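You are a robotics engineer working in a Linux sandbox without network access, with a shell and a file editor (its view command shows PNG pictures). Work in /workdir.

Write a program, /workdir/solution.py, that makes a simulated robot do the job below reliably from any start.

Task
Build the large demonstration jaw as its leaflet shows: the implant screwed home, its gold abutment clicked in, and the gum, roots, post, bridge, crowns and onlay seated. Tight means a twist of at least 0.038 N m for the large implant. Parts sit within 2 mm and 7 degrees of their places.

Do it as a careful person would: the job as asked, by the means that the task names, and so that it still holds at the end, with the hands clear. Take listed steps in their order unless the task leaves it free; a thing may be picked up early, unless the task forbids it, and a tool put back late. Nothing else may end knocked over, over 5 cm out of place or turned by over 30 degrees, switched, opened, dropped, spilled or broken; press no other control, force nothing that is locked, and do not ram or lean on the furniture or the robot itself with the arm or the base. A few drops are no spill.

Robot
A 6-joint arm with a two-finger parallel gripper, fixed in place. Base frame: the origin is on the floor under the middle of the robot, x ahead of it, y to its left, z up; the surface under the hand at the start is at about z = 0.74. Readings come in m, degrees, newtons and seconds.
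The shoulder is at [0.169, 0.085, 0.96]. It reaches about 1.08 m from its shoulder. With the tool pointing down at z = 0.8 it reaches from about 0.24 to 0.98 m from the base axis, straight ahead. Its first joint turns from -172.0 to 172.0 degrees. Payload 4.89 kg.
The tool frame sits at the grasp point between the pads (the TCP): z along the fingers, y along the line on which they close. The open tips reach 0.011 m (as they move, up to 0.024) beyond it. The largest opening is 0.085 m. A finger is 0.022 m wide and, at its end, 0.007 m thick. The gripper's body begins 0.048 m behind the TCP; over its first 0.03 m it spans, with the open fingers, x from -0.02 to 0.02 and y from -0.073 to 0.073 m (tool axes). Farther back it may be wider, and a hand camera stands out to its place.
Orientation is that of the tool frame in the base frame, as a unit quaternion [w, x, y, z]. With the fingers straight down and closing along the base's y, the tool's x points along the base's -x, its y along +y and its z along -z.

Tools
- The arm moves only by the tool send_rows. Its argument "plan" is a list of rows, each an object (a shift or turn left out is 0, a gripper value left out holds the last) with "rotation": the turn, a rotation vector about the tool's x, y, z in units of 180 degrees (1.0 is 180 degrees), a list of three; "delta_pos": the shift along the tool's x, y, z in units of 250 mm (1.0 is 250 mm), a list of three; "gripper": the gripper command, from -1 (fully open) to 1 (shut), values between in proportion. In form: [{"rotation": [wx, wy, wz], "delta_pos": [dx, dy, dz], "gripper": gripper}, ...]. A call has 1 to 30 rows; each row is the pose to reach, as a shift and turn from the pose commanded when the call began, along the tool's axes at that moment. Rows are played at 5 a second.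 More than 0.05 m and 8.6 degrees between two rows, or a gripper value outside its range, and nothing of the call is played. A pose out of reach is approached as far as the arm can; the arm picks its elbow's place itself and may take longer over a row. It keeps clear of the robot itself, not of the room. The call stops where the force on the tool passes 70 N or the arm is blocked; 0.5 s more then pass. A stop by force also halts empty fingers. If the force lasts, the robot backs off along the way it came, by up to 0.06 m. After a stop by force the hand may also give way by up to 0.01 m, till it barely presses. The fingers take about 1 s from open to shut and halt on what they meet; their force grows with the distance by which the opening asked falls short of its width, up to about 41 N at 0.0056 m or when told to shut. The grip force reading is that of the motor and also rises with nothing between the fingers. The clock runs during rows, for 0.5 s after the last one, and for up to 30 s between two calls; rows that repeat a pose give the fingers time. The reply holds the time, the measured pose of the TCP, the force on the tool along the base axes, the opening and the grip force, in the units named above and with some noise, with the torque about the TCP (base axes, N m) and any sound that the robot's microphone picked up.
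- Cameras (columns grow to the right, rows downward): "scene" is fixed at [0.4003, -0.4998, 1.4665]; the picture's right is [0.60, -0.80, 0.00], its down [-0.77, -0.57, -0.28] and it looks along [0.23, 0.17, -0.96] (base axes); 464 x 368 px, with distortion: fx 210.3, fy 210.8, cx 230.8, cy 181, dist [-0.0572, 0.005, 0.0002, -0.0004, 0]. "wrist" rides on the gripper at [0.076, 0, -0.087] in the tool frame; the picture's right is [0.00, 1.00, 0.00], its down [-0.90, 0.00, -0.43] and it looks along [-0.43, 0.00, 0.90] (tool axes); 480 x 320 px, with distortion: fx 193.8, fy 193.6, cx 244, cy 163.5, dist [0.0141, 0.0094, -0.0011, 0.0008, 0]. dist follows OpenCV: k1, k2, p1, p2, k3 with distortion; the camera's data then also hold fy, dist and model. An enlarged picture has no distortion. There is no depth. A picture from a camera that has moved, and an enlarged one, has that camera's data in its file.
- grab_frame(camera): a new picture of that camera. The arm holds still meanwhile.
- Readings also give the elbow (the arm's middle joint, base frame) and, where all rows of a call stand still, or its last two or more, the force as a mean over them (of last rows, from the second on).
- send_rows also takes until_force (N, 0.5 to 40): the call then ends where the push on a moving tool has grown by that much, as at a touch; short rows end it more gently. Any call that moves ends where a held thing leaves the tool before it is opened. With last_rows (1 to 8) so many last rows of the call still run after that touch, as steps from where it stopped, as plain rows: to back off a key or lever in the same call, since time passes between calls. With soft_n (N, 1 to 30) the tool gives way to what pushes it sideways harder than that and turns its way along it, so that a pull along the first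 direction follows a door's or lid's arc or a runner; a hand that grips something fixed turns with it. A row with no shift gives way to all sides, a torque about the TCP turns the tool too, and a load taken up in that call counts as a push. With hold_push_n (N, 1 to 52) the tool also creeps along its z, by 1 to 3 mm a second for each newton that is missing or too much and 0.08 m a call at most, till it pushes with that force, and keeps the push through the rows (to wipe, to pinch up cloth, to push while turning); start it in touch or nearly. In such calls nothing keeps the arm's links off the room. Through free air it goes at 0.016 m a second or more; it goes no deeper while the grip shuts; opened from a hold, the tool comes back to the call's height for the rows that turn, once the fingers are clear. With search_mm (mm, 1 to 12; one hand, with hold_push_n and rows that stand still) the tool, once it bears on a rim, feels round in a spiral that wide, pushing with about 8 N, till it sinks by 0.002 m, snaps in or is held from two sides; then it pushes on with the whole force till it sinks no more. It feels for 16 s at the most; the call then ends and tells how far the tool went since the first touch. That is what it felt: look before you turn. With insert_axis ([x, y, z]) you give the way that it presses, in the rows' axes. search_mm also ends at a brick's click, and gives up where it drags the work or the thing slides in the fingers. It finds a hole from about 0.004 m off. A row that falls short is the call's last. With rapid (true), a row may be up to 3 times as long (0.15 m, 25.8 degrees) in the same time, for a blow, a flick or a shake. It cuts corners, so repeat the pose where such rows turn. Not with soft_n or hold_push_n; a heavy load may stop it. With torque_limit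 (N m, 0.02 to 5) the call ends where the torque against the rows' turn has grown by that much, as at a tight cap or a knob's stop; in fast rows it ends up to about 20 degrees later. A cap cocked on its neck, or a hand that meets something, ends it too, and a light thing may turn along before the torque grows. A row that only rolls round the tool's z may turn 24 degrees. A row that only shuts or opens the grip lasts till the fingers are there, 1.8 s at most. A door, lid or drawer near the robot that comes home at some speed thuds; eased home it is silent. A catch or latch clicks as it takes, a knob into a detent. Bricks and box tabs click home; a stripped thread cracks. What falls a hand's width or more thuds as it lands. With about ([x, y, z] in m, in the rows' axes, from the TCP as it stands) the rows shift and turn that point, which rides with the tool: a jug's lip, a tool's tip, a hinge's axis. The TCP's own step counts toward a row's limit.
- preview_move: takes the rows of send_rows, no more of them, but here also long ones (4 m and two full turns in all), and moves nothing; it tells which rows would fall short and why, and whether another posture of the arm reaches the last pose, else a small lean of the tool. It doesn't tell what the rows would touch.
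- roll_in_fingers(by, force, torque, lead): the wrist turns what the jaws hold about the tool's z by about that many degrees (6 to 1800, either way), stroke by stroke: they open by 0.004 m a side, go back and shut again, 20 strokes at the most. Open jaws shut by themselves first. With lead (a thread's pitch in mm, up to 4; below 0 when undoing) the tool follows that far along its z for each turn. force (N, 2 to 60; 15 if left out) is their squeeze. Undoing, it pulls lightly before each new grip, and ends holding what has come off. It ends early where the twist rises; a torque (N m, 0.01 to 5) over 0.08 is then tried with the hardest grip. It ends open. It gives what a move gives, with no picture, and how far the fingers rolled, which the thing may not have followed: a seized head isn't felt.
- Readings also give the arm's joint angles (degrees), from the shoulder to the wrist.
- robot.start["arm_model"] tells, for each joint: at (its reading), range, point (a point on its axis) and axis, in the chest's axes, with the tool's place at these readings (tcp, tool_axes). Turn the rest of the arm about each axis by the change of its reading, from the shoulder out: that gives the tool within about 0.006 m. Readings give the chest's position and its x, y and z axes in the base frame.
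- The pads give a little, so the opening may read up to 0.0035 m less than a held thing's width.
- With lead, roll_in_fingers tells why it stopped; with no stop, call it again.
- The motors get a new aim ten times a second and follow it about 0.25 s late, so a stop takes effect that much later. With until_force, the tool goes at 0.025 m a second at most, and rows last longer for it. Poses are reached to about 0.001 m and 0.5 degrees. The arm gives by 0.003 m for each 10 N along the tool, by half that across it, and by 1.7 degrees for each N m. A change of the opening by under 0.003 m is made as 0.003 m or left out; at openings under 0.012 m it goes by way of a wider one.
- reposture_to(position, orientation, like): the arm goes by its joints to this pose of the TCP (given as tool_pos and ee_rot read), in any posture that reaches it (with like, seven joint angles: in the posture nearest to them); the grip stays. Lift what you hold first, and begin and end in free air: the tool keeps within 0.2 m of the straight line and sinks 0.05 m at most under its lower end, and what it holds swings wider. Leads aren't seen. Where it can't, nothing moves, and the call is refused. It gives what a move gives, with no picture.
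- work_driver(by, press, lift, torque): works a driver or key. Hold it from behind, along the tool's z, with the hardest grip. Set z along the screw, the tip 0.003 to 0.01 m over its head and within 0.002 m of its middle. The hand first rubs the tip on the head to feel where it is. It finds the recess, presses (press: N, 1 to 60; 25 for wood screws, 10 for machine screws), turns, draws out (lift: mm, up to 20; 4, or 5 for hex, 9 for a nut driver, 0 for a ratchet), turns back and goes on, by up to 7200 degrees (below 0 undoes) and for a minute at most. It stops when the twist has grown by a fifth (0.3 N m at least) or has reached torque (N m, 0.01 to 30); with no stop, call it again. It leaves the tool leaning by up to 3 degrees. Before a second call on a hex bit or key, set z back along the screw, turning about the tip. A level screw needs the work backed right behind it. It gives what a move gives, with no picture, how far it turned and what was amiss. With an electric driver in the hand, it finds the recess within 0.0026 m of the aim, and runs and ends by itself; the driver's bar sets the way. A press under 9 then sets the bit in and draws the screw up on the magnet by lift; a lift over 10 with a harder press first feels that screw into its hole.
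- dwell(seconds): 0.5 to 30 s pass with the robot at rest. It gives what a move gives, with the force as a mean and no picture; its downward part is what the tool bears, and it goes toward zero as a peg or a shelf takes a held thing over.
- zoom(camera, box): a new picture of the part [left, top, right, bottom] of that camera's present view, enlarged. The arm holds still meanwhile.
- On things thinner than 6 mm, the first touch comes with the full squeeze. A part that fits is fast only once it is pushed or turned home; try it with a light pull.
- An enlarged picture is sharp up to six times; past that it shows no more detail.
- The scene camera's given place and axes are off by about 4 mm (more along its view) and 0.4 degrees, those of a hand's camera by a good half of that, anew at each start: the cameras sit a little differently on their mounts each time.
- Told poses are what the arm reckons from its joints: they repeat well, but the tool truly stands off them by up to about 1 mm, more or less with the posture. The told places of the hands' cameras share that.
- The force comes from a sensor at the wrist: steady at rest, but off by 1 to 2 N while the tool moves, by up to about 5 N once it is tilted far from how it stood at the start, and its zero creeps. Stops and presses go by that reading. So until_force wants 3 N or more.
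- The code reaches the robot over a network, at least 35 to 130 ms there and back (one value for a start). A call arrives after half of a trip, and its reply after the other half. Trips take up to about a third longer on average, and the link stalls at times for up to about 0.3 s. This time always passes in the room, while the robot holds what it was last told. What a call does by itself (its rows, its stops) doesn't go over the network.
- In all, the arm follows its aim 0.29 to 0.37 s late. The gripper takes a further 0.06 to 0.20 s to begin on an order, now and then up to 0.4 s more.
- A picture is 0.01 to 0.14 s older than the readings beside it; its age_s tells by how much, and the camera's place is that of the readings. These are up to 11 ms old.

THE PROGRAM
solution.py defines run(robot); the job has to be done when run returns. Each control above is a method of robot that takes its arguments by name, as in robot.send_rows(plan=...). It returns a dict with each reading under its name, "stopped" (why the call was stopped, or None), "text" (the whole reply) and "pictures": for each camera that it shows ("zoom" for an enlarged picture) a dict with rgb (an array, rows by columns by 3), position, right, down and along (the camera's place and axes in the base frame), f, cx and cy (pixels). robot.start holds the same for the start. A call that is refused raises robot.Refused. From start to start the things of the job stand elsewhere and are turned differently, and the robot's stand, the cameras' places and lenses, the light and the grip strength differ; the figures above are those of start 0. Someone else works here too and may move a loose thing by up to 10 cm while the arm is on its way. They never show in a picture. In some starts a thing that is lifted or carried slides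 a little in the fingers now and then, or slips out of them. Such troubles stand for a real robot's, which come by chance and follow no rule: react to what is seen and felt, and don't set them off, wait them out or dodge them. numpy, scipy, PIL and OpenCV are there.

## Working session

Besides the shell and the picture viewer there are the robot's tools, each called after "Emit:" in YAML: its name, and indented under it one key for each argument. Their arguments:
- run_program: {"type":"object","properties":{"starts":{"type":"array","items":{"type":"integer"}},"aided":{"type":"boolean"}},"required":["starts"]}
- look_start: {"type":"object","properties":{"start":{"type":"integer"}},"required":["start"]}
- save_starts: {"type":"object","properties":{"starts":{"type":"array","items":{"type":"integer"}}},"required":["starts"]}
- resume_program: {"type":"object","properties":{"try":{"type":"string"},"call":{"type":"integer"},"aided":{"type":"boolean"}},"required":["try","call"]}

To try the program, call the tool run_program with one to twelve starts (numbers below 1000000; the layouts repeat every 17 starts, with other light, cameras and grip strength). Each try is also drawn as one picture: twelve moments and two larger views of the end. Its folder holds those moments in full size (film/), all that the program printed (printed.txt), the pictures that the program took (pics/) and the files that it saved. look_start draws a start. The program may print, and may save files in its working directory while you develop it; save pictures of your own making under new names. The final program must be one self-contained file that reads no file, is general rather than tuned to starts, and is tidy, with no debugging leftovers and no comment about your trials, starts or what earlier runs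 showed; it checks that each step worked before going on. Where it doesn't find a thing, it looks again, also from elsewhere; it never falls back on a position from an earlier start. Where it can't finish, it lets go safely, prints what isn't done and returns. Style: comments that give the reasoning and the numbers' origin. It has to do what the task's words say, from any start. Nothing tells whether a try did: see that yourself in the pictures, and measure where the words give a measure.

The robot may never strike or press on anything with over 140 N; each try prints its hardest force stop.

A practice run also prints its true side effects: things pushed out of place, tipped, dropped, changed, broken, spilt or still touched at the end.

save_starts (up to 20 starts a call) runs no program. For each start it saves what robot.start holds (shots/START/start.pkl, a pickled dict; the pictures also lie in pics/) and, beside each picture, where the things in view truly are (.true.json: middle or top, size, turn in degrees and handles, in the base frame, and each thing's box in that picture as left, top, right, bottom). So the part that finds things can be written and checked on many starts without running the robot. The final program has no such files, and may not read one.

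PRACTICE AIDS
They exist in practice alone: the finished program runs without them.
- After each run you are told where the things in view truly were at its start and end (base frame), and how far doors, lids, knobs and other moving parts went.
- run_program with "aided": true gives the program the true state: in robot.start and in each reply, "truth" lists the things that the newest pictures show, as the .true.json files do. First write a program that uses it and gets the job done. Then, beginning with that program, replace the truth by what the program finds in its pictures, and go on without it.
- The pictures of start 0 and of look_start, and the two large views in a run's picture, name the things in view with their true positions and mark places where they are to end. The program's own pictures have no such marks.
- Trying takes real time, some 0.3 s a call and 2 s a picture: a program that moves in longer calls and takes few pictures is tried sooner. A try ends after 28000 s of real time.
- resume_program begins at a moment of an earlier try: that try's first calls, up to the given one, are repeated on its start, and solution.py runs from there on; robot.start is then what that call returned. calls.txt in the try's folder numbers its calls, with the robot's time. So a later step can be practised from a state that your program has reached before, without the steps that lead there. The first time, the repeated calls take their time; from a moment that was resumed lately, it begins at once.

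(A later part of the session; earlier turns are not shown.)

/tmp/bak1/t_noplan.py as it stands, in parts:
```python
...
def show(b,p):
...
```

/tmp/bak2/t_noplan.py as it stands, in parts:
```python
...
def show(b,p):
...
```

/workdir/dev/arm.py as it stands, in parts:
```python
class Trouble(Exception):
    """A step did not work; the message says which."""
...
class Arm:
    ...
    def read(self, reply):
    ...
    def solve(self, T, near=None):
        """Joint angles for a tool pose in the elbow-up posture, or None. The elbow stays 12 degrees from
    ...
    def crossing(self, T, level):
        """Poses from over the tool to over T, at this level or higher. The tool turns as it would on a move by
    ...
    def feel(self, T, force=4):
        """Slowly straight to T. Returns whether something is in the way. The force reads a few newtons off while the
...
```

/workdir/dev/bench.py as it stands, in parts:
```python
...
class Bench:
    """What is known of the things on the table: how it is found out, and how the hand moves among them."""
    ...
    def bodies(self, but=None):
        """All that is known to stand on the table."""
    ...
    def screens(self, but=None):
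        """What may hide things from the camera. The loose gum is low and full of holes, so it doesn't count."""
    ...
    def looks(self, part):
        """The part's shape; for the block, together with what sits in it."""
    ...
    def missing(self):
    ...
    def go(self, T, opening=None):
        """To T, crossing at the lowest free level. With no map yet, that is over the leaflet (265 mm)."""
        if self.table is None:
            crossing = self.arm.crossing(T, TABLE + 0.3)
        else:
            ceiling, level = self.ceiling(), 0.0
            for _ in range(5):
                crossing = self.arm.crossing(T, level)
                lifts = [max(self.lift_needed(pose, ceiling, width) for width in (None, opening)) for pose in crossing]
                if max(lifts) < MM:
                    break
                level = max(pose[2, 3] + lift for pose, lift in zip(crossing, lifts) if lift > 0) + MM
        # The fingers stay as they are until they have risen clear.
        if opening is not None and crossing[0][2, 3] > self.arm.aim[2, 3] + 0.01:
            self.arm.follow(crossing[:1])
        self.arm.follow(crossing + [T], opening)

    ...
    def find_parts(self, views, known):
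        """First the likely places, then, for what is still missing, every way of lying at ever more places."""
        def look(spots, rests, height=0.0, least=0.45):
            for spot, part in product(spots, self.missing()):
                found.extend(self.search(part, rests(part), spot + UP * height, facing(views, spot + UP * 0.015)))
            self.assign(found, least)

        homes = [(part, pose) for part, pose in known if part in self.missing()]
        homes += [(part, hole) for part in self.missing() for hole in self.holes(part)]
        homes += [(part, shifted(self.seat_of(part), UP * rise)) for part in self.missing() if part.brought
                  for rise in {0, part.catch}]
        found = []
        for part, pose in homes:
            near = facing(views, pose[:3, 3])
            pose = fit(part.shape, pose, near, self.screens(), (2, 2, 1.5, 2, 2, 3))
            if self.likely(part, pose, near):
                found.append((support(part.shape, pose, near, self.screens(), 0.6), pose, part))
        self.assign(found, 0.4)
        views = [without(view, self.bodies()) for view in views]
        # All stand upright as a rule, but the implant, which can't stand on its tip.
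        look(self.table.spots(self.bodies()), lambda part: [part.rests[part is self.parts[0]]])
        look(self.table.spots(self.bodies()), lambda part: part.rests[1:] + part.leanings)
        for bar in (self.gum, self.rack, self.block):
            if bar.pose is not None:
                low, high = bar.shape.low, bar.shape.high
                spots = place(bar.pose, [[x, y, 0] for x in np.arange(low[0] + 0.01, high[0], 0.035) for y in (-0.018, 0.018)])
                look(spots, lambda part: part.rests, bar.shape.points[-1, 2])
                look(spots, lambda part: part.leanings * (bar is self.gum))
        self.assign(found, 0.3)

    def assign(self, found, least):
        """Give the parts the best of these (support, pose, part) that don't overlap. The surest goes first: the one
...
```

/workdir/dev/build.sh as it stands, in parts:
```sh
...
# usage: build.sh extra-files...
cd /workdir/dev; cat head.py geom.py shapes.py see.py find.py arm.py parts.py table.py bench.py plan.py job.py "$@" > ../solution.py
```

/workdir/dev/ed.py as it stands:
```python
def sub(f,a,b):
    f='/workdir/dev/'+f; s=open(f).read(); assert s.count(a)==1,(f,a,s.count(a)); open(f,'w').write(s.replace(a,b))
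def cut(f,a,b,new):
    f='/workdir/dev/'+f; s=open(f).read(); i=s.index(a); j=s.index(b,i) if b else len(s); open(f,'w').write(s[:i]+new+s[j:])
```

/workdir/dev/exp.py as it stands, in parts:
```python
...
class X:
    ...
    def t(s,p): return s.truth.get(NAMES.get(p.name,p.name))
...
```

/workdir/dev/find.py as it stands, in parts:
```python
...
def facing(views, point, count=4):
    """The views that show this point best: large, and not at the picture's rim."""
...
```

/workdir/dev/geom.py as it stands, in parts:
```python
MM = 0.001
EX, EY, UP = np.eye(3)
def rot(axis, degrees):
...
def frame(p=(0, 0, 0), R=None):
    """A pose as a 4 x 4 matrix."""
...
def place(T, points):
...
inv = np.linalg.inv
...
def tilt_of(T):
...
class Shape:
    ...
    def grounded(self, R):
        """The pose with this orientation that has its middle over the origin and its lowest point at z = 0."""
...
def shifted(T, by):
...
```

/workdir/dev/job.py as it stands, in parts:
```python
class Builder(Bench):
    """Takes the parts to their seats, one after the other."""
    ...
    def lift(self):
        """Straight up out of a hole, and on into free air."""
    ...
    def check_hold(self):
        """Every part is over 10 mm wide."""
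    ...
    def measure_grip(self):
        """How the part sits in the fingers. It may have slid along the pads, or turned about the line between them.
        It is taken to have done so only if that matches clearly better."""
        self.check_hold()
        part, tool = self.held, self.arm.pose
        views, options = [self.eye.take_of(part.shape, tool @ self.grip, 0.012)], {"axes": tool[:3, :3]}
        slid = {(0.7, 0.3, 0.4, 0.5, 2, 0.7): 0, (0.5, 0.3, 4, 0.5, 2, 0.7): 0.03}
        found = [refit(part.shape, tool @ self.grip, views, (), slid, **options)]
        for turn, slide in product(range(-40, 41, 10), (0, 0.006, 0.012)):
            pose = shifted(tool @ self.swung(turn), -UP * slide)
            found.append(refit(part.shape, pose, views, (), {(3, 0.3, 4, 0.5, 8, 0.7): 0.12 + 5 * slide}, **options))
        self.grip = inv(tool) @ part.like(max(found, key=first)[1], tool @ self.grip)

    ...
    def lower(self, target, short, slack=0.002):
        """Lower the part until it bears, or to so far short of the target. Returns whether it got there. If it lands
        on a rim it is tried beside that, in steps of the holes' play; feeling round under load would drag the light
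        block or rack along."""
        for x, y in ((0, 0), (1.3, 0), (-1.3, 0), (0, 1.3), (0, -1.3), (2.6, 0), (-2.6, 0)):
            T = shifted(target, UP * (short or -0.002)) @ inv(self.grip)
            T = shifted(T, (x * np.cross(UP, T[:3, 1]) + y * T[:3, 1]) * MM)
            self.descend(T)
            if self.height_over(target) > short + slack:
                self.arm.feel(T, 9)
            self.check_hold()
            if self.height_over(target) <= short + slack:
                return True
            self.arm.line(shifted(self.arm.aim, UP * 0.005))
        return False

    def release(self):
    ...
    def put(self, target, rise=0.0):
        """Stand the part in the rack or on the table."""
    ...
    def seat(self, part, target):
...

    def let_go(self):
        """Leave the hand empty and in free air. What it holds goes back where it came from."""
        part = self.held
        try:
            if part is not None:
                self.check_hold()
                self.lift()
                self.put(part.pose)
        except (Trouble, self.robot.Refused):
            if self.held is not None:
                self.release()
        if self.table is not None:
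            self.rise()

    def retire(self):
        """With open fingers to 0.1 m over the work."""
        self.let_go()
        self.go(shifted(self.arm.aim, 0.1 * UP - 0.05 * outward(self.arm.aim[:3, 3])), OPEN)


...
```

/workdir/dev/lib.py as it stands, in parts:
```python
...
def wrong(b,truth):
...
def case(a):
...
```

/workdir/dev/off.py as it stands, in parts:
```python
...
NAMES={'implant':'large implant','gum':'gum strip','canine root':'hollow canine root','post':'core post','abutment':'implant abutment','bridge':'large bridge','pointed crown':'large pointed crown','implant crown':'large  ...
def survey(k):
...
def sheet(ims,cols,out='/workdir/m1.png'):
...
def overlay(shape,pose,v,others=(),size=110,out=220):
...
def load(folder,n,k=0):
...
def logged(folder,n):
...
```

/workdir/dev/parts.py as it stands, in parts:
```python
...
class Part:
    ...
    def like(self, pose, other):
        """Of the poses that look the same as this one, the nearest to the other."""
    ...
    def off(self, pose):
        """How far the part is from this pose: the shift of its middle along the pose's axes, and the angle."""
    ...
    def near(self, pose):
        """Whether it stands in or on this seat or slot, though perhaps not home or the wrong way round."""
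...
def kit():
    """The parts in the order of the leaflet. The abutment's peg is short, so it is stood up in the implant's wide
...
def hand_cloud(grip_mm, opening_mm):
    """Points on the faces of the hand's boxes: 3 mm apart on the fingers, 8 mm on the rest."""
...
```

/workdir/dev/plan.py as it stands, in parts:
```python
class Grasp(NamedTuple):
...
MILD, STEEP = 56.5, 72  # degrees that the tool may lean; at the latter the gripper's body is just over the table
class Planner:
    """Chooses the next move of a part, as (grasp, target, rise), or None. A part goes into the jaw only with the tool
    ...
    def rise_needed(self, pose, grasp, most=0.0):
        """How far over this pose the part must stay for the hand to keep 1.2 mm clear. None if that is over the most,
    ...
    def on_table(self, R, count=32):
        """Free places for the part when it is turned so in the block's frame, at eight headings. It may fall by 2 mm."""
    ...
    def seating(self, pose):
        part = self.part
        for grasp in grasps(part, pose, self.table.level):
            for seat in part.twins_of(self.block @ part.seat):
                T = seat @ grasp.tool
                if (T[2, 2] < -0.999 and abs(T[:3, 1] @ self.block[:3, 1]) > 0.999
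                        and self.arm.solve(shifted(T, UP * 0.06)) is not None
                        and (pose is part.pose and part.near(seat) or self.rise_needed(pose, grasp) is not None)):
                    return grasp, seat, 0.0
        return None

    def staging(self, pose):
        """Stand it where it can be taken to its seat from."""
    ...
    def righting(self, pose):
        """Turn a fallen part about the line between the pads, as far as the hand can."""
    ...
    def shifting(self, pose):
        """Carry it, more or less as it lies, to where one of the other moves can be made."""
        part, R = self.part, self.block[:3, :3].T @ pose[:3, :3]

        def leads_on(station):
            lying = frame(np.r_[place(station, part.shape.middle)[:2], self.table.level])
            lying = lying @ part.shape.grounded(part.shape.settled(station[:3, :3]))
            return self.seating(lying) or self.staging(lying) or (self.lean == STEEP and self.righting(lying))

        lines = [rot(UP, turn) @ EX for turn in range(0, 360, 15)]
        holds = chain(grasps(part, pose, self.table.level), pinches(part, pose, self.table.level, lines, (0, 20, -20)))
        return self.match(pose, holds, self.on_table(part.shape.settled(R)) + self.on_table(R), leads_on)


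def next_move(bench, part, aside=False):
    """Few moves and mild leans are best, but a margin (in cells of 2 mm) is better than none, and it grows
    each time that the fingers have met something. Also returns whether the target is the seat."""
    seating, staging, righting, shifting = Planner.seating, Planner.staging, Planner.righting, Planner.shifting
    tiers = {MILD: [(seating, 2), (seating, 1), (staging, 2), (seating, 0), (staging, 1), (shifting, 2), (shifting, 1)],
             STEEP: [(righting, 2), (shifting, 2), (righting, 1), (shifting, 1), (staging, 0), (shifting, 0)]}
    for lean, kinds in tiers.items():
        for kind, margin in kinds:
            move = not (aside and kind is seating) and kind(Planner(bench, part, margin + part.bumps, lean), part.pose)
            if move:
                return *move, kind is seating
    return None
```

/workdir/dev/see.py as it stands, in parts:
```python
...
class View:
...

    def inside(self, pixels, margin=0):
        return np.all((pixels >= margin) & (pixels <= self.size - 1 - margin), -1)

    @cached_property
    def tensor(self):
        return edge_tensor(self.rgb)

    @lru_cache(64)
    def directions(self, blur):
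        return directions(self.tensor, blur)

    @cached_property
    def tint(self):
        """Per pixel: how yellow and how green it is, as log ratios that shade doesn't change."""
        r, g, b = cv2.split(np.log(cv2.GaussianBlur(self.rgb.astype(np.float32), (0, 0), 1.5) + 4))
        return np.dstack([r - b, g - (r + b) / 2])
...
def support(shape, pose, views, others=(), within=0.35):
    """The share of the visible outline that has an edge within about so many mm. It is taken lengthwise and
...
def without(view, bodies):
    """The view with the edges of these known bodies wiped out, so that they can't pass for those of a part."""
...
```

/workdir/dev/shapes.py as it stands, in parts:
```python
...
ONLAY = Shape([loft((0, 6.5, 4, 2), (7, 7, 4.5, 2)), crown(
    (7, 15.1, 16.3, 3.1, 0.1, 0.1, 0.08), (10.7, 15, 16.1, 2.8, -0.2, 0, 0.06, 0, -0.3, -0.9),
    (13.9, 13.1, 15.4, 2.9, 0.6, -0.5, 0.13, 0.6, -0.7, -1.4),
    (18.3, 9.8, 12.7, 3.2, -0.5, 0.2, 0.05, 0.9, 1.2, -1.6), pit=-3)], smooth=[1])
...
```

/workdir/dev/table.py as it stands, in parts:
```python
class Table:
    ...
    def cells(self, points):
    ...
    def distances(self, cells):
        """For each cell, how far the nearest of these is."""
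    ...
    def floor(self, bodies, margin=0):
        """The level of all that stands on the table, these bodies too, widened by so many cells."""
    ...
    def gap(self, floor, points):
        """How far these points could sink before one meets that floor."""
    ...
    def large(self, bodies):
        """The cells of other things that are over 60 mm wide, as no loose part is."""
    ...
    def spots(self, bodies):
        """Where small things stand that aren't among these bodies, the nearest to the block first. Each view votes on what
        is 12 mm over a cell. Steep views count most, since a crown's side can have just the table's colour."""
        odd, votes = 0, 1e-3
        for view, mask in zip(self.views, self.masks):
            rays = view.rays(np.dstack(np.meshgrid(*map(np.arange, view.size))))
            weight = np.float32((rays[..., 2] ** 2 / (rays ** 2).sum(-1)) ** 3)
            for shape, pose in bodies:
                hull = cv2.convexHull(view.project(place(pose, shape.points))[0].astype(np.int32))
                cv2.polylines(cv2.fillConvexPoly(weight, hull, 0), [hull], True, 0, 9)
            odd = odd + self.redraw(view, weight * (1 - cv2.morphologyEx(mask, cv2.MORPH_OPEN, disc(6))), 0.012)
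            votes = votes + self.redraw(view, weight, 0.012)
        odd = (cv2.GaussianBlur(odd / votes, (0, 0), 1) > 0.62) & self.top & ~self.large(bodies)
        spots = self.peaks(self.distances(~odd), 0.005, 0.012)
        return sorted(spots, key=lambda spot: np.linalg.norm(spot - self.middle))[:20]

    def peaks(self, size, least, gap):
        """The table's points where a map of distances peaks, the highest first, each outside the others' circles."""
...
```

```bash
cd /workdir/dev; export OMP_NUM_THREADS=1 OPENBLAS_NUM_THREADS=1; python - <<'E'
exec(open('/workdir/dev/ed.py').read())
cut('plan.py','''        part, R = self.part, self.block[:3, :3].T @ pose[:3, :3]

        def leads_on''','''        lines = [rot(UP, turn) @ EX for turn in range(0, 360, 15)]''','''        part, R = self.part, self.block[:3, :3].T @ pose[:3, :3]
        alone = self.room[self.table.cells(place(pose, part.shape.points))].min() > 0  # it leans on nothing
        settled = np.copy if alone else part.shape.settled

        def leads_on(station):
            lying = frame(np.r_[place(station, part.shape.middle)[:2], self.table.level])
            lying = lying @ part.shape.grounded(settled(station[:3, :3]))
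            return self.seating(lying) or self.staging(lying) or (self.lean == STEEP and self.righting(lying))

''')
sub('plan.py',"self.on_table(part.shape.settled(R)) + self.on_table(R), leads_on)","self.on_table(settled(R)) + self.on_table(R), leads_on)")
sub('plan.py',"""                T = seat @ grasp.tool
                if (T[2, 2] < -0.999 and abs(T[:3, 1] @ self.block[:3, 1]) > 0.999
                        and self.arm.solve(shifted(T, UP * 0.06)) is not None
                        and (pose is part.pose and part.near(seat) or self.rise_needed(pose, grasp) is not None)):
""","""                T = seat @ grasp.tool
                # Where the part nearly sits already, the fingers pass as they did when it was brought.
                there = pose is part.pose and part.near(seat) and abs(part.like(pose, seat)[:3, 1] @ seat[:3, 1]) > 0.93
                if (T[2, 2] < -0.999 and abs(T[:3, 1] @ self.block[:3, 1]) > 0.999
                        and self.arm.solve(shifted(T, UP * 0.06)) is not None
                        and (there or self.rise_needed(pose, grasp) is not None)):
""")
sub('plan.py','''

def next_move(''','''
    def parking(self, tool, width):
        """(station, rise) for the part in the hand: where it came from, else upright, else as it is turned now."""
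        grasp = Grasp(tool, width, width + 0.007)
        stations = [(self.part.pose, 0.002)] + [(slot, self.part.drop) for slot in self.slots] + self.on_table(np.eye(3))
        for station, drop in stations + self.on_table((inv(self.block) @ self.arm.pose @ inv(tool))[:3, :3]):
            rise = self.rise_needed(station, grasp, drop)
            if rise is not None:
                return station, rise
        raise Trouble("there is no place to put it down")


def next_move(''')
cut('job.py','''    def let_go(self):''','''    def retire(self):''','''    def let_go(self):
        """Leave the hand empty and in free air. If there is no better way, what it holds is set down where it is."""
        try:
            if self.held is not None:
                self.check_hold()
                self.lift()
                self.put(*Planner(self, self.held, 0, STEEP).parking(inv(self.grip), self.arm.opening))
        except (Trouble, self.robot.Refused):
            if self.held is not None:
                self.arm.feel(shifted(self.arm.aim, -UP * 0.15))
                self.release()
        if self.table is not None:
            self.rise()

''')
sub('job.py','''        block or rack along."""
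        for x, y in''','''        block or rack along."""
        # If the part has turned in the fingers, the hand leans more than was planned. Its pads pass in any case.
        hand = hand_cloud(*[round(self.arm.opening / MM)] * 2)
        body = place(shifted(target, UP * short) @ inv(self.grip), hand[hand[:, 2] < -0.016])
        if self.table.gap(self.table.floor(self.bodies()), body) < -0.002:
            raise Trouble("it has turned too far in the fingers")
        for x, y in''')
sub('job.py','''        slid = {(0.7, 0.3, 0.4, 0.5, 2, 0.7): 0, (0.5, 0.3, 4, 0.5, 2, 0.7): 0.03}''','''        slid = {(0.7, 0.3, 0.4, 0.5, 2, 0.7): 0, (0.5, 0.3, 4, 0.5, 2, 0.7): 0.03, (1.5, 1.2, 1.5, 3, 6, 3): 0.12}''')
sub('bench.py','''        """To T, crossing at the lowest free level. With no map yet, that is over the leaflet (265 mm)."""''','''        """To T, crossing at the lowest free level that is also over the jaw, which may have been moved.
        With no map yet, that is over the leaflet (265 mm)."""''')
sub('bench.py','''            ceiling, level = self.ceiling(), 0.0
            for _ in range(5):''','''            jaw = place(self.block.pose, self.looks(self.block).points)[:, 2].max()
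            ceiling, level = np.maximum(self.ceiling(), jaw + 0.008), 0.0
            for _ in range(5):''')
sub('bench.py','''        if opening is not None and crossing[0][2, 3] > self.arm.aim[2, 3] + 0.01:''','''        if opening is not None and abs(opening - self.arm.opening) > 0.002 and crossing[0][2, 3] > self.arm.aim[2, 3] + 0.01:''')
E
cat > /tmp/t2.py <<'E'
exec(open('/workdir/dev/off.py').read())
import glob
for f in sorted(glob.glob('/workdir/runs/029_*/noplan*.pkl'),key=lambda f:(f.split('/')[3],int(f.split('noplan')[1][:-4]))):
    td,poses,name=pickle.load(open(f,'rb')); P=poses[name][0]; sh=next(p for p in kit() if p.name==name).shape
    print(f.split('/')[3][4:],f.split('noplan')[1][:-4],name,(place(inv(poses['block'][0])@P,sh.middle)*1000).round(),'%.0f'%tilt_of(P),end=' | ')
E
python /tmp/t2.py
```

```text
start40 5 abutment [-49.  -0.  57.] 87 | start40 6 abutment [-44.  -1.  58.] 55 | start40 7 bridge [-18. -68.  16.] 79 | start40 8 bridge [-18. -69.  16.] 79 | start40 9 bridge [-18. -69.  16.] 79 | start40 10 bridge [-18. -69.  16.] 79 | start40 11 bridge [-18. -68.  16.] 79 | start43 5 molar root [22.  1. 15.] 99 | start43 9 post [95. 16. 15.] 177 | start43 12 post [-91.   7.  20.] 35 | start43 13 post [-78.   1.  58.] 94 | start43 17 bridge [-41. -58.  14.] 176 | start43 18 bridge [-40. -58.  14.] 175 | start43 19 bridge [-40. -58.  14.] 175 | start43 21 onlay [-14. -57.  21.] 5 | start43 22 onlay [-45. -58.  18.] 32 | start45 5 pointed crown [-76. -74.  11.] 95 | start45 6 pointed crown [ 12. -69.  18.] 62 | start45 7 pointed crown [-111.  -75.   10.] 94 | start45 8 pointed crown [-81. -75.  11.] 94 | start45 9 pointed crown [ 90. -54.   4.] 100 | start46 2 canine root [147. -39.   7.] 82 | start46 3 canine root [-58.  -6.  38.] 28 | start46 4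 canine root [-75.  -9.  38.] 24 | start46 5 canine root [-78. -10.  38.] 27 | start46 6 canine root [147. -39.   6.] 82 | start46 7 canine root [-71.  -8.  38.] 17 | start46 8 post [-61.   2.  57.] 92 | start46 9 post [ 93. -18.  14.] 5 | start46 10 post [-151. -112.    9.] 86 | start46 11 post [-99. -14.   7.] 82 | start46 12 post [ 93. -17.  14.] 4 | start46 13 post [83. 16. 55.] 81 | start46 14 post [-70.  -7.  61.] 63 | start46 16 pointed crown [155. -60.  11.] 87 | start46 21 pointed crown [-54.  18.  23.] 86 | start46 22 pointed crown [-90.   0.  27.] 60 | start46 25 pointed crown [-48.  20.  14.] 77 | start46 26 implant crown [146. -63.  17.] 30 | start46 27 implant crown [-78. -15.  41.] 31 | start46 28 implant crown [151. -65.  10.] 95 | start46 29 implant crown [128. -67.  16.] 33 | start46 30 implant crown [ 93. -72.  13.] 95 | start49 2 canine root [-58.  -1.  38.] 26 | start49 3 canine root [-70. -11.  38.] 23 | start49 4 molar root [43. -1. 14.] 96 | start49 5 molar root [16. -2. 20.] 116 | start49 6 molar root [17. -2. 21.] 115 | start49 7 molar root [15. -2. 21.] 116 | start49 8 molar root [35.  2. 20.] 114 | start49 9 molar root [17. -2. 20.] 116 | start49 12 abutment [81.  4. 58.] 119 | start49 13 abutment [82.  9. 57.] 110 | start53 4 abutment [ 47. -24.   6.] 104 | start53 5 abutment [ 26. -24.   6.] 104 | 
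```

```bash
cd /workdir/dev; export OMP_NUM_THREADS=1 OPENBLAS_NUM_THREADS=1; (timeout 560 python t_grip.py n ../runs/031_start6[79] ../runs/031_start7[0-2] ../runs/031_start83 > /tmp/g1.txt 2>&1 &); timeout 560 python t_grip.py p ../runs/031_start7[345] ../runs/031_start8[03] > /tmp/g2.txt 2>&1; sleep 20; cat /tmp/g1.txt; echo; cat /tmp/g2.txt
```

```text
93 0 33s

031_start73 48 post turn 22: moved 1.5 mm 1 deg 0.91->0.88 err [0.58 1.43 1.16] tilt 1/1
031_start73 54 abutment turn -12: moved 1.3 mm 1 deg 0.92->0.95 err [0.66 0.73 0.01] tilt 0/1
031_start73 66 pointed crown turn 10: moved 2.1 mm 3 deg 0.74->0.79 err [0.56 1.36 0.54] tilt 0/3
031_start73 72 implant crown turn 7: moved 1.5 mm 4 deg 0.80->0.77 err [ 0.77 -0.54 -1.8 ] tilt 1/4
031_start73 78 onlay turn 30: moved 1.2 mm 4 deg 0.80->0.83 err [ 0.59 -1.3  -1.84] tilt 4/5
031_start74 41 molar root turn 6: moved 1.3 mm 0 deg 0.68->0.63 err [ 0.73  0.71 -0.21] tilt 0/0
031_start74 53 post turn -16: moved 1.4 mm 1 deg 0.86->0.87 err [1.03 1.23 0.77] tilt 0/0
031_start74 74 pointed crown turn -10: moved 1.6 mm 3 deg 0.65->0.69 err [0.92 1.05 0.23] tilt 1/2
031_start74 79 implant crown turn -3: moved 1.5 mm 5 deg 0.79->0.80 err [-0.08  1.17  0.66] tilt 0/6
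031_start74 89 onlay turn -6: moved 1.2 mm 5 deg 0.65->0.72 err [-0.47 -0.69 -1.25] tilt 1/7
031_start75 45 post turn 7: moved 1.3 mm 0 deg 0.83->0.84 err [ 0.44 -0.48  1.02] tilt 0/0
031_start75 65 pointed crown turn -5: moved 3.2 mm 4 deg 0.57->0.57 err [-0.58  0.7   1.94] tilt 1/5
031_start75 69 pointed crown turn 13: moved 1.8 mm 3 deg 0.67->0.68 err [-0.38  0.28  0.72] tilt 1/3
031_start80 4 implant turn -29: moved 2.1 mm 3 deg 0.68->0.65 err [ 1.49 -1.61 -0.44] tilt 1/4
031_start80 57 bridge turn 7: moved 0.2 mm 3 deg 0.67->0.59 err [ 0.3   0.3  -0.35] tilt 0/4
031_start80 63 pointed crown turn 13: moved 2.8 mm 6 deg 0.78->0.82 err [-0.33  2.64 -2.18] tilt 1/5
031_start80 69 pointed crown turn 15: moved 1.7 mm 2 deg 0.72->0.74 err [0.9  0.12 1.23] tilt 1/2
031_start83 4 implant turn -9: moved 1.2 mm 0 deg 0.63->0.70 err [ 1.31 -1.18  0.46] tilt 2/0
031_start83 33 molar root turn 5: moved 2.2 mm 0 deg 0.72->0.66 err [ 0.28 -0.75  2.97] tilt 1/0
031_start83 51 abutment turn 19: moved 1.8 mm 1 deg 0.90->0.91 err [0.33 0.95 2.08] tilt 0/1
031_start83 69 implant crown turn 21: moved 1.7 mm 3 deg 0.67->0.78 err [ 0.48 -0.66 -1.35] tilt 1/6
031_start83 76 onlay turn -6: moved 3.4 mm 6 deg 0.65->0.60 err [1.92 0.95 7.35] tilt 7/42
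031_start83 77 onlay turn -27: moved 0.9 mm 4 deg 0.61->0.62 err [ 1.06 -0.04  3.56] tilt 9/24
031_start83 81 onlay turn -5: moved 1.0 mm 4 deg 0.73->0.77 err [ 0.96 -0.28  0.61] tilt 3/6
75 24 27s
```

```bash
cd /workdir/dev; export OMP_NUM_THREADS=1 OPENBLAS_NUM_THREADS=1; cat > /tmp/t3.py <<'E'
exec(open('/workdir/dev/lib.py').read())
name,V,pose,poses,truth=logged('031_start83',76); tool=V[0].blockers[0][1]; t=truth[NAMES[name]]
class R: start=pickle.load(open(f'/workdir/shots/0/start.pkl','rb'))
b=Builder(R); b.held=p=b.parts[-1]; b.arm.pose=tool; b.arm.opening=.0299; g=inv(tool)@pose; m=place(g,ONLAY.middle)-np.array([3.6,.4,-1.3])*MM; Q=rot(EY,36.5)@g[:3,:3]; b.grip=frame(m-Q@ONLAY.middle,Q); b.eye.take_of=lambda *a:V[0]
print('before',tilt_of(tool@b.grip)); b.measure_grip(); print('after',tilt_of(tool@b.grip),t['tilt'],(place(tool@b.grip,ONLAY.middle)-t['centre'])*1000)
ims=[]
for f,n in (('029_start46',2),('029_start43',17),('029_start40',7),('029_start40',5)):
    b,p=load(f,n,int(f[-2:])); fl=b.table.floor(b.bodies(p))-b.table.level
    im=cv2.applyColorMap(np.uint8(np.clip(fl/.08*255,0,255)),cv2.COLORMAP_VIRIDIS); r,c=b.table.cells(place(p.pose,p.shape.cloud)); im[r,c]=(0,0,255); im[~b.table.top]//=2
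    r,c=b.table.cells(p.middle); ims.append(cv2.resize(im[r-70:r+70,c-70:c+70][::-1,:,::-1],None,fx=3,fy=3,interpolation=cv2.INTER_NEAREST))
sheet(ims,4)
E
python /tmp/t3.py; (timeout 500 python t_noplan.py 029_start46:2 029_start40:5 > /tmp/n1.txt 2>&1 &); timeout 500 python t_noplan.py 029_start43:17 029_start40:7; cat /tmp/n1.txt
```

```text
before 0.17698845431103705
after 5.966068438193831 7 [ 0.46 -0.04  0.43]
    bridge  NOPLAN 11.3s
    bridge  NOPLAN 3.5s
    canine root  NOPLAN 2.7s
    abutment  NOPLAN 6.8s
```

View /workdir/m1.png

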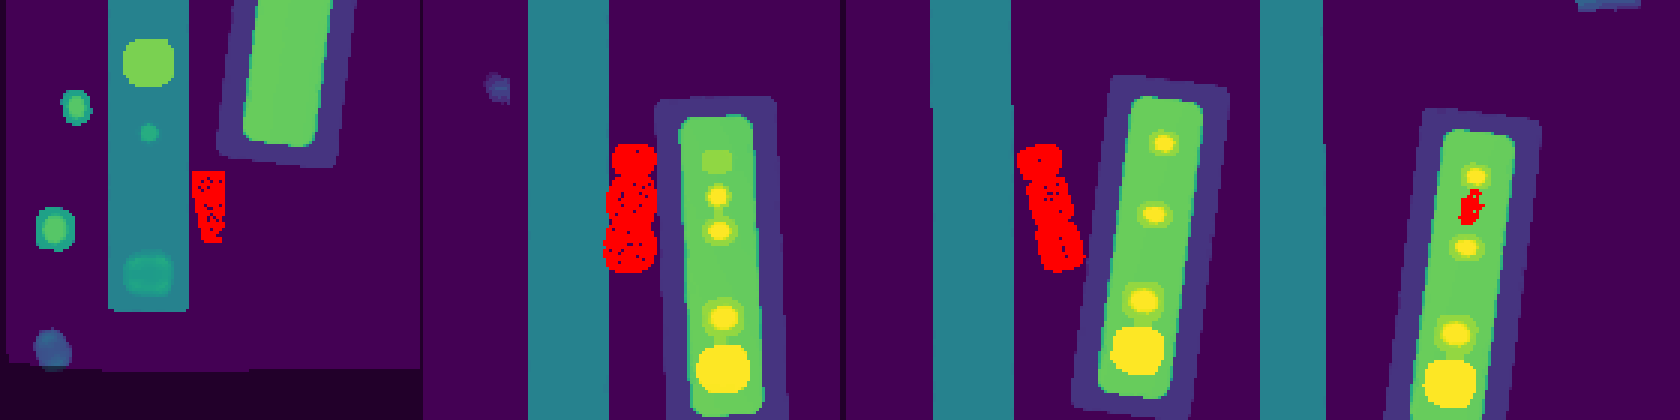

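View /workdir/m1.png

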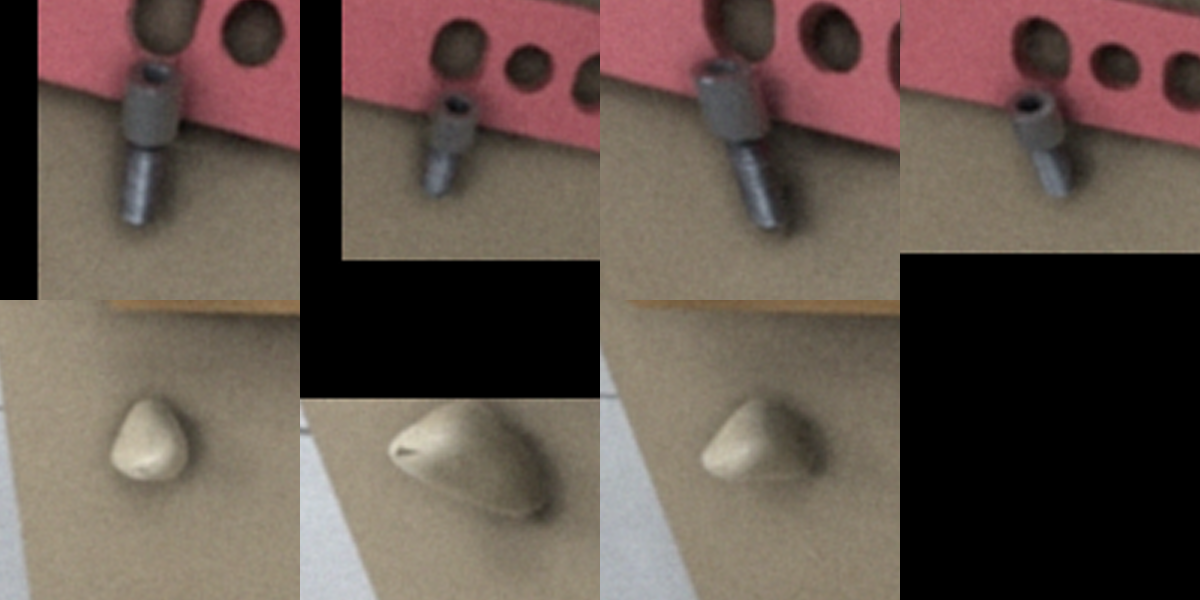

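```bash
cd /workdir/dev; export OMP_NUM_THREADS=1 OPENBLAS_NUM_THREADS=1; cat > /tmp/t6.py <<'E'
exec(open('/workdir/dev/lib.py').read())
a,n=sys.argv[1:3]
b,V,T=case(a); t=T[NAMES[n]]; c=np.array(t['centre']); old=Bench.search; oa=Bench.assign
def search(s,part,rests,spot,views,*k):
    r=old(s,part,rests,spot,views,*k)
    if part.name==n and (np.linalg.norm((spot-c)[:2])<.03 or any(x[0]>.3 for x in r)): print('  spot',(spot-c)*1000//1,len(rests),[('%.2f'%x[0],int(np.linalg.norm(place(x[1],part.shape.middle)-c)*1000),int(tilt_of(x[1]))) for x in r],flush=True)
    return r
def assign(s,f,l): oa(s,f,l); print('assign',l,[p.name for p in s.missing()],flush=True)
Bench.search=search; Bench.assign=assign
print([ (p.name,p.not_at) for p in b.parts if p.not_at], [int(tilt_of(x)) for x in b.parts[0].leanings])
b.survey(); print(wrong(b,T), b.gum.middle-T['gum strip']['centre'])
E
(timeout 550 python /tmp/t6.py 49:8 "pointed crown" > /tmp/o2.txt 2>&1 &); timeout 550 python /tmp/t6.py 49:5 implant | cut -c1-200; sleep 15; cut -c1-200 /tmp/o2.txt; cat /tmp/m.txt
```

```text
[('implant', [array([ 0.64, -0.17,  0.75])])] [99, 71, 61]
assign 0.4 ['implant', 'canine root', 'premolar root', 'molar root', 'drilled molar', 'bridge', 'pointed crown', 'implant crown']
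  spot [  4.  -2. -14.] 1 [('0.16', 8, 84), ('0.17', 7, 85), ('0.15', 15, 85)]
assign 0.45 ['implant']
  spot [  4.  -2. -14.] 5 [('0.29', 0, 61), ('0.25', 3, 61), ('0.16', 8, 84)]
assign 0.45 ['implant']
  spot [-16.  -6.  -5.] 3 [('0.24', 4, 85), ('0.21', 19, 85), ('0.21', 5, 85)]
assign 0.45 ['implant']
  spot [-16.  -6. -14.] 3 [('0.26', 2, 70), ('0.22', 2, 61), ('0.19', 3, 99)]
assign 0.45 ['implant']
assign 0.45 ['implant']
assign 0.45 ['implant']
assign 0.45 ['implant']
assign 0.45 ['implant']
assign 0.3 ['implant']
[('implant', 'true', array([149., 116.,  13.]), 64, False)] [ 0. -0. -0.]
[] [99, 71, 61]
assign 0.4 ['canine root', 'premolar root', 'molar root', 'drilled molar', 'bridge', 'pointed crown', 'implant crown']
  spot [-111.  477.  -17.] 1 [('0.29', 478, 0), ('0.33', 480, 0), ('0.33', 481, 0)]
  spot [ -3.   1. -17.] 1 [('0.43', 1, 0), ('0.32', 2, 0), ('0.34', 3, 0)]
  spot [-147.   69.  -17.] 1 [('0.32', 159, 0), ('0.26', 160, 0), ('0.29', 159, 0)]
  spot [-87. -29. -17.] 1 [('0.38', 96, 0), ('0.30', 96, 0), ('0.35', 95, 0)]
  spot [383. 881. -17.] 1 [('0.45', 974, 0), ('0.36', 978, 0), ('0.41', 975, 0)]
assign 0.45 []
assign 0.45 []
assign 0.45 []
assign 0.45 []
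assign 0.45 []
assign 0.45 []
assign 0.45 []
assign 0.45 []
assign 0.3 []
[('pointed crown', 'true', array([279., -79.,  16.]), 0, array([-607.,  330.,   15.]))] [-0. -0. -0.]
import now 82 peak 82
loaded now 175 peak 177
survey now 269 peak 280
plan now 269 peak 280
```

```bash
cd /workdir/dev; export OMP_NUM_THREADS=1 OPENBLAS_NUM_THREADS=1; python - <<'E'
exec(open('/workdir/dev/ed.py').read())
sub('table.py','''        odd = (cv2.GaussianBlur(odd / votes, (0, 0), 1) > 0.62) & self.top & ~self.large(bodies)
        spots = self.peaks(self.distances(~odd), 0.005, 0.012)
        return sorted(spots, key=lambda spot: np.linalg.norm(spot - self.middle))[:20]''','''        odd = (cv2.GaussianBlur(odd / votes, (0, 0), 1) > 0.62) & self.top & ~self.large(bodies)
        spots = [(np.linalg.norm(spot - self.middle), spot) for spot in self.peaks(self.distances(~odd), 0.005, 0.012)]
        return [spot for far, spot in sorted(spots, key=first)[:20] if far < 0.55]''')
sub('bench.py',"        self.assign(found, 0.3)\n","        self.assign(found, 0.3)\n        self.assign(found, 0.2)  # a poor match costs no more than a close look\n")
sub('see.py',"@lru_cache(64)","@lru_cache(32)")
E
cat > /tmp/t7.py <<'E'
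exec(open('/workdir/dev/lib.py').read())
b,V,T=case('49:5'); b.survey(); p=b.parts[0]; print(wrong(b,T)); W=facing(V,p.middle)
print(b.block.pose[2,3],[round(support(*p.body,[v],b.screens(p),.6),2) for v in W],[round(support(*p.body,[without(v,b.bodies(p))],b.screens(p),.6),2) for v in W])
sheet([overlay(*p.body,v,size=90,out=360) for v in W],4)
E
(timeout 550 python t_inspect.py 029_start45:75 029_start45:78 029_start46:24 029_start46:52 029_start46:121 029_start49:22 029_start49:41 029_start43:35 029_start43:56 029_start43:62 029_start43:107 029_start53:62 027_start36:4 > /tmp/o2.txt 2>&1; cp /workdir/m1.png /tmp/insp.png) & python /tmp/t7.py; cp /workdir/m1.png /workdir/m2.png; wait; cat /tmp/o2.txt
```

```text
[]
0.7396025872119001 [np.float64(0.36), np.float64(0.28), np.float64(0.38), np.float64(0.38)] [np.float64(0.31), np.float64(0.25), np.float64(0.33), np.float64(0.28)]
the pointed crown is not where it was thought to be
029_start45 75 pointed crown 0.79 -> 0.79 tilt 95/105 [-141.52  -48.29   -0.47] 18s
029_start45 78 pointed crown 0.96 -> 0.47 tilt 118/105 [-121.05  -12.77   34.18] 18s
the canine root is not where it was thought to be
029_start46 24 canine root 0.85 -> 0.85 tilt 28/82 [ 56.98 199.89  30.85] 26s
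029_start46 52 post 0.83 -> 0.57 tilt 95/0 [-2.24 -8.16 23.74] 23s
the implant crown is not where it was thought to be
029_start46 121 implant crown 0.95 -> 0.95 tilt 95/113 [ 989.08 -465.32  739.54] 17s
the canine root is not where it was thought to be
029_start49 22 canine root 0.61 -> 0.61 tilt 26/0 [-143.53   56.     14.48] 29s
the molar root is not where it was thought to be
029_start49 41 molar root 0.68 -> 0.68 tilt 96/0 [ -0.24  -7.72 -36.51] 20s
the premolar root is not where it was thought to be
029_start43 35 premolar root 0.64 -> 0.64 tilt 102/0 [  2.02 -13.27 -29.58] 19s
the drilled molar is not where it was thought to be
029_start43 56 drilled molar 0.67 -> 0.67 tilt 85/0 [ -0.22  17.41 -37.16] 77s
the post is not where it was thought to be
029_start43 62 post 0.65 -> 0.65 tilt 177/94 [ 173.77 -209.66    9.71] 16s
the onlay is not where it was thought to be
029_start43 107 onlay 0.54 -> 0.54 tilt 5/0 [ 44.32 166.13 -18.13] 43s
the abutment is not where it was thought to be
029_start53 62 abutment 0.56 -> 0.56 tilt 104/0 [ 43.17 -86.84 -64.47] 6s
027_start36 4 implant 0.34 -> 0.53 tilt 63/63 [-0.56  0.42 -0.11] 3s
```

View /workdir/m2.png

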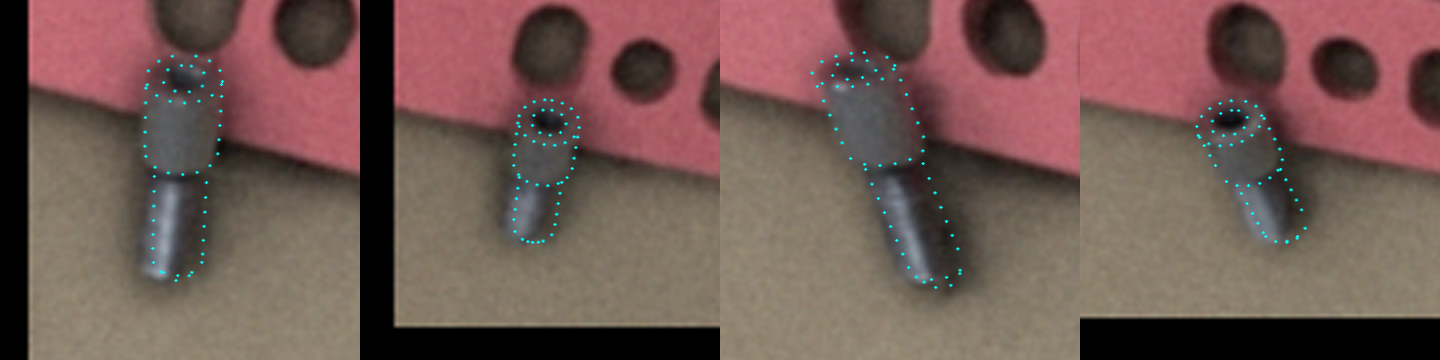

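```bash
cd /workdir/dev; for f in head geom shapes see find arm parts table bench plan job; do awk -v f=$f 'length>120{print f":"NR": "length": "$0}' $f.py; done | cut -c1-175; python -m pyflakes --version 2>&1 | head -1
```

```text
see:186: 124:         moved = np.r_[middle - place(first, shape.middle), Rotation.from_matrix(pose[:3, :3] @ first[:3, :3].T).as_rotvec()]
see:193: 125:             J = np.c_[slope, np.cross(points - middle, slope), -slope @ view.R, -np.cross(points - view.eye, slope) @ view.R]
see:226: 129:         found.append(sample(view.tint, pixels[view.inside(pixels, 2) & ~hidden(view, pixels, depth, [*others, *view.blockers])]))
find:30: 121:         np.add.at(stencil, (at.imag.astype(int) + half, at.real.astype(int) + half), (normals * turn) ** 2 / len(points))
arm:79: 123:         centres = [pivots[4]] + [pivots[3] + side * axes[3] + back * along for side in (-0.1, 0, 0.1) for back in (0, 0.1)]
arm:111: 121:         return self.play([between(self.aim, T, k / count) for k in range(1, count + 1)] + [T] * rest, opening, **options)
parts:15: 127:     def __init__(self, name, shape, tints=None, seat=None, grip=None, twins=1, catch=0, home=None, slot=None, drop=0, slant=0):
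parts:47: 126:                 for rest in self.rests[1:4] if abs(rest[2, 2]) < 0.3 and self.shape.high[2] > 0.04 for pitch in (-14, 14, 24)]
parts:121: 125:             solids.append([ring(z, x1 + 0.7, (y1 - y0) / 2 + 1, 0.1) + [0, side * (y0 + y1) / 2, 0] for z in (z0, z1 + 0.7)])
table:88: 123:         """Where small things stand that aren't among these bodies, the nearest to the block first. Each view votes on what
bench:30: 124:         return part.shape.joined([(other.shape, inv(part.pose) @ other.pose) for other in inside]) if inside else part.shape
bench:40: 124:         return [self.rack.pose @ hole for hole in (part.home, part.slot) if hole is not None and self.rack.pose is not None]
bench:83: 125:         if opening is not None and abs(opening - self.arm.opening) > 0.002 and crossing[0][2, 3] > self.arm.aim[2, 3] + 0.01:
bench:106: 126:             if angles is not None and lift < 0.1 and (ceiling is None or self.table.gap(ceiling, self.arm.links(angles)) > 0):
bench:173: 123:         views = [view for view in sweep if any(view in facing(sweep, place(pose, [x, 0, 0.03])) for x in (-0.07, 0, 0.07))]
bench:229: 128:             any(self.locate(self.gum, views, centre + UP * height, (10, 10, 15, 15, 15, 10)) for height in (0.055, 0.036, 0.02))
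bench:236: 128:         shape, bars = part.shape, [bar for bar in (self.block, self.rack, self.gum) if bar.pose is not None and bar is not part]
bench:241: 123:         return len(seen) > 10 and np.all(np.diff(np.insert(part.tints, 1, np.median(seen, 0) - self.white, 0), axis=0) > 0)
bench:249: 128:         return [(support(part.shape, pose, views, others, 0.6), pose, part) for pose in poses if self.likely(part, pose, views)]
bench:276: 127:                 spots = place(bar.pose, [[x, y, 0] for x in np.arange(low[0] + 0.01, high[0], 0.035) for y in (-0.018, 0.018)])
plan:117: 121:         """Free places for the part when it is turned so in the block's frame, at eight headings. It may fall by 2 mm."""
plan:121: 121:         free = (pose for pose in poses if self.room[self.table.cells(place(pose, self.part.shape.points))].min() > 0.012)
plan:125: 121:         """The first of these grasps that takes the part to one of these (station, drop) from which there is a way on."""
plan:162: 131:         groups = [(rank, some, stations) for line, some in zip(lines, holds) for rank, stations in self.turned(pose, line).items()]
plan:163: 126:         return next(filter(None, (self.match(pose, some, stations) for _, some, stations in sorted(groups, key=first))), None)
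plan:172: 122:                 slant = np.r_[UP * part.shape.high[0] * np.sin(np.radians(left)), -np.radians(left) * line @ pose[:3, :3]]
plan:198: 121:         stations = [(self.part.pose, 0.002)] + [(slot, self.part.drop) for slot in self.slots] + self.on_table(np.eye(3))
python3.13: No module named pyflakes
```

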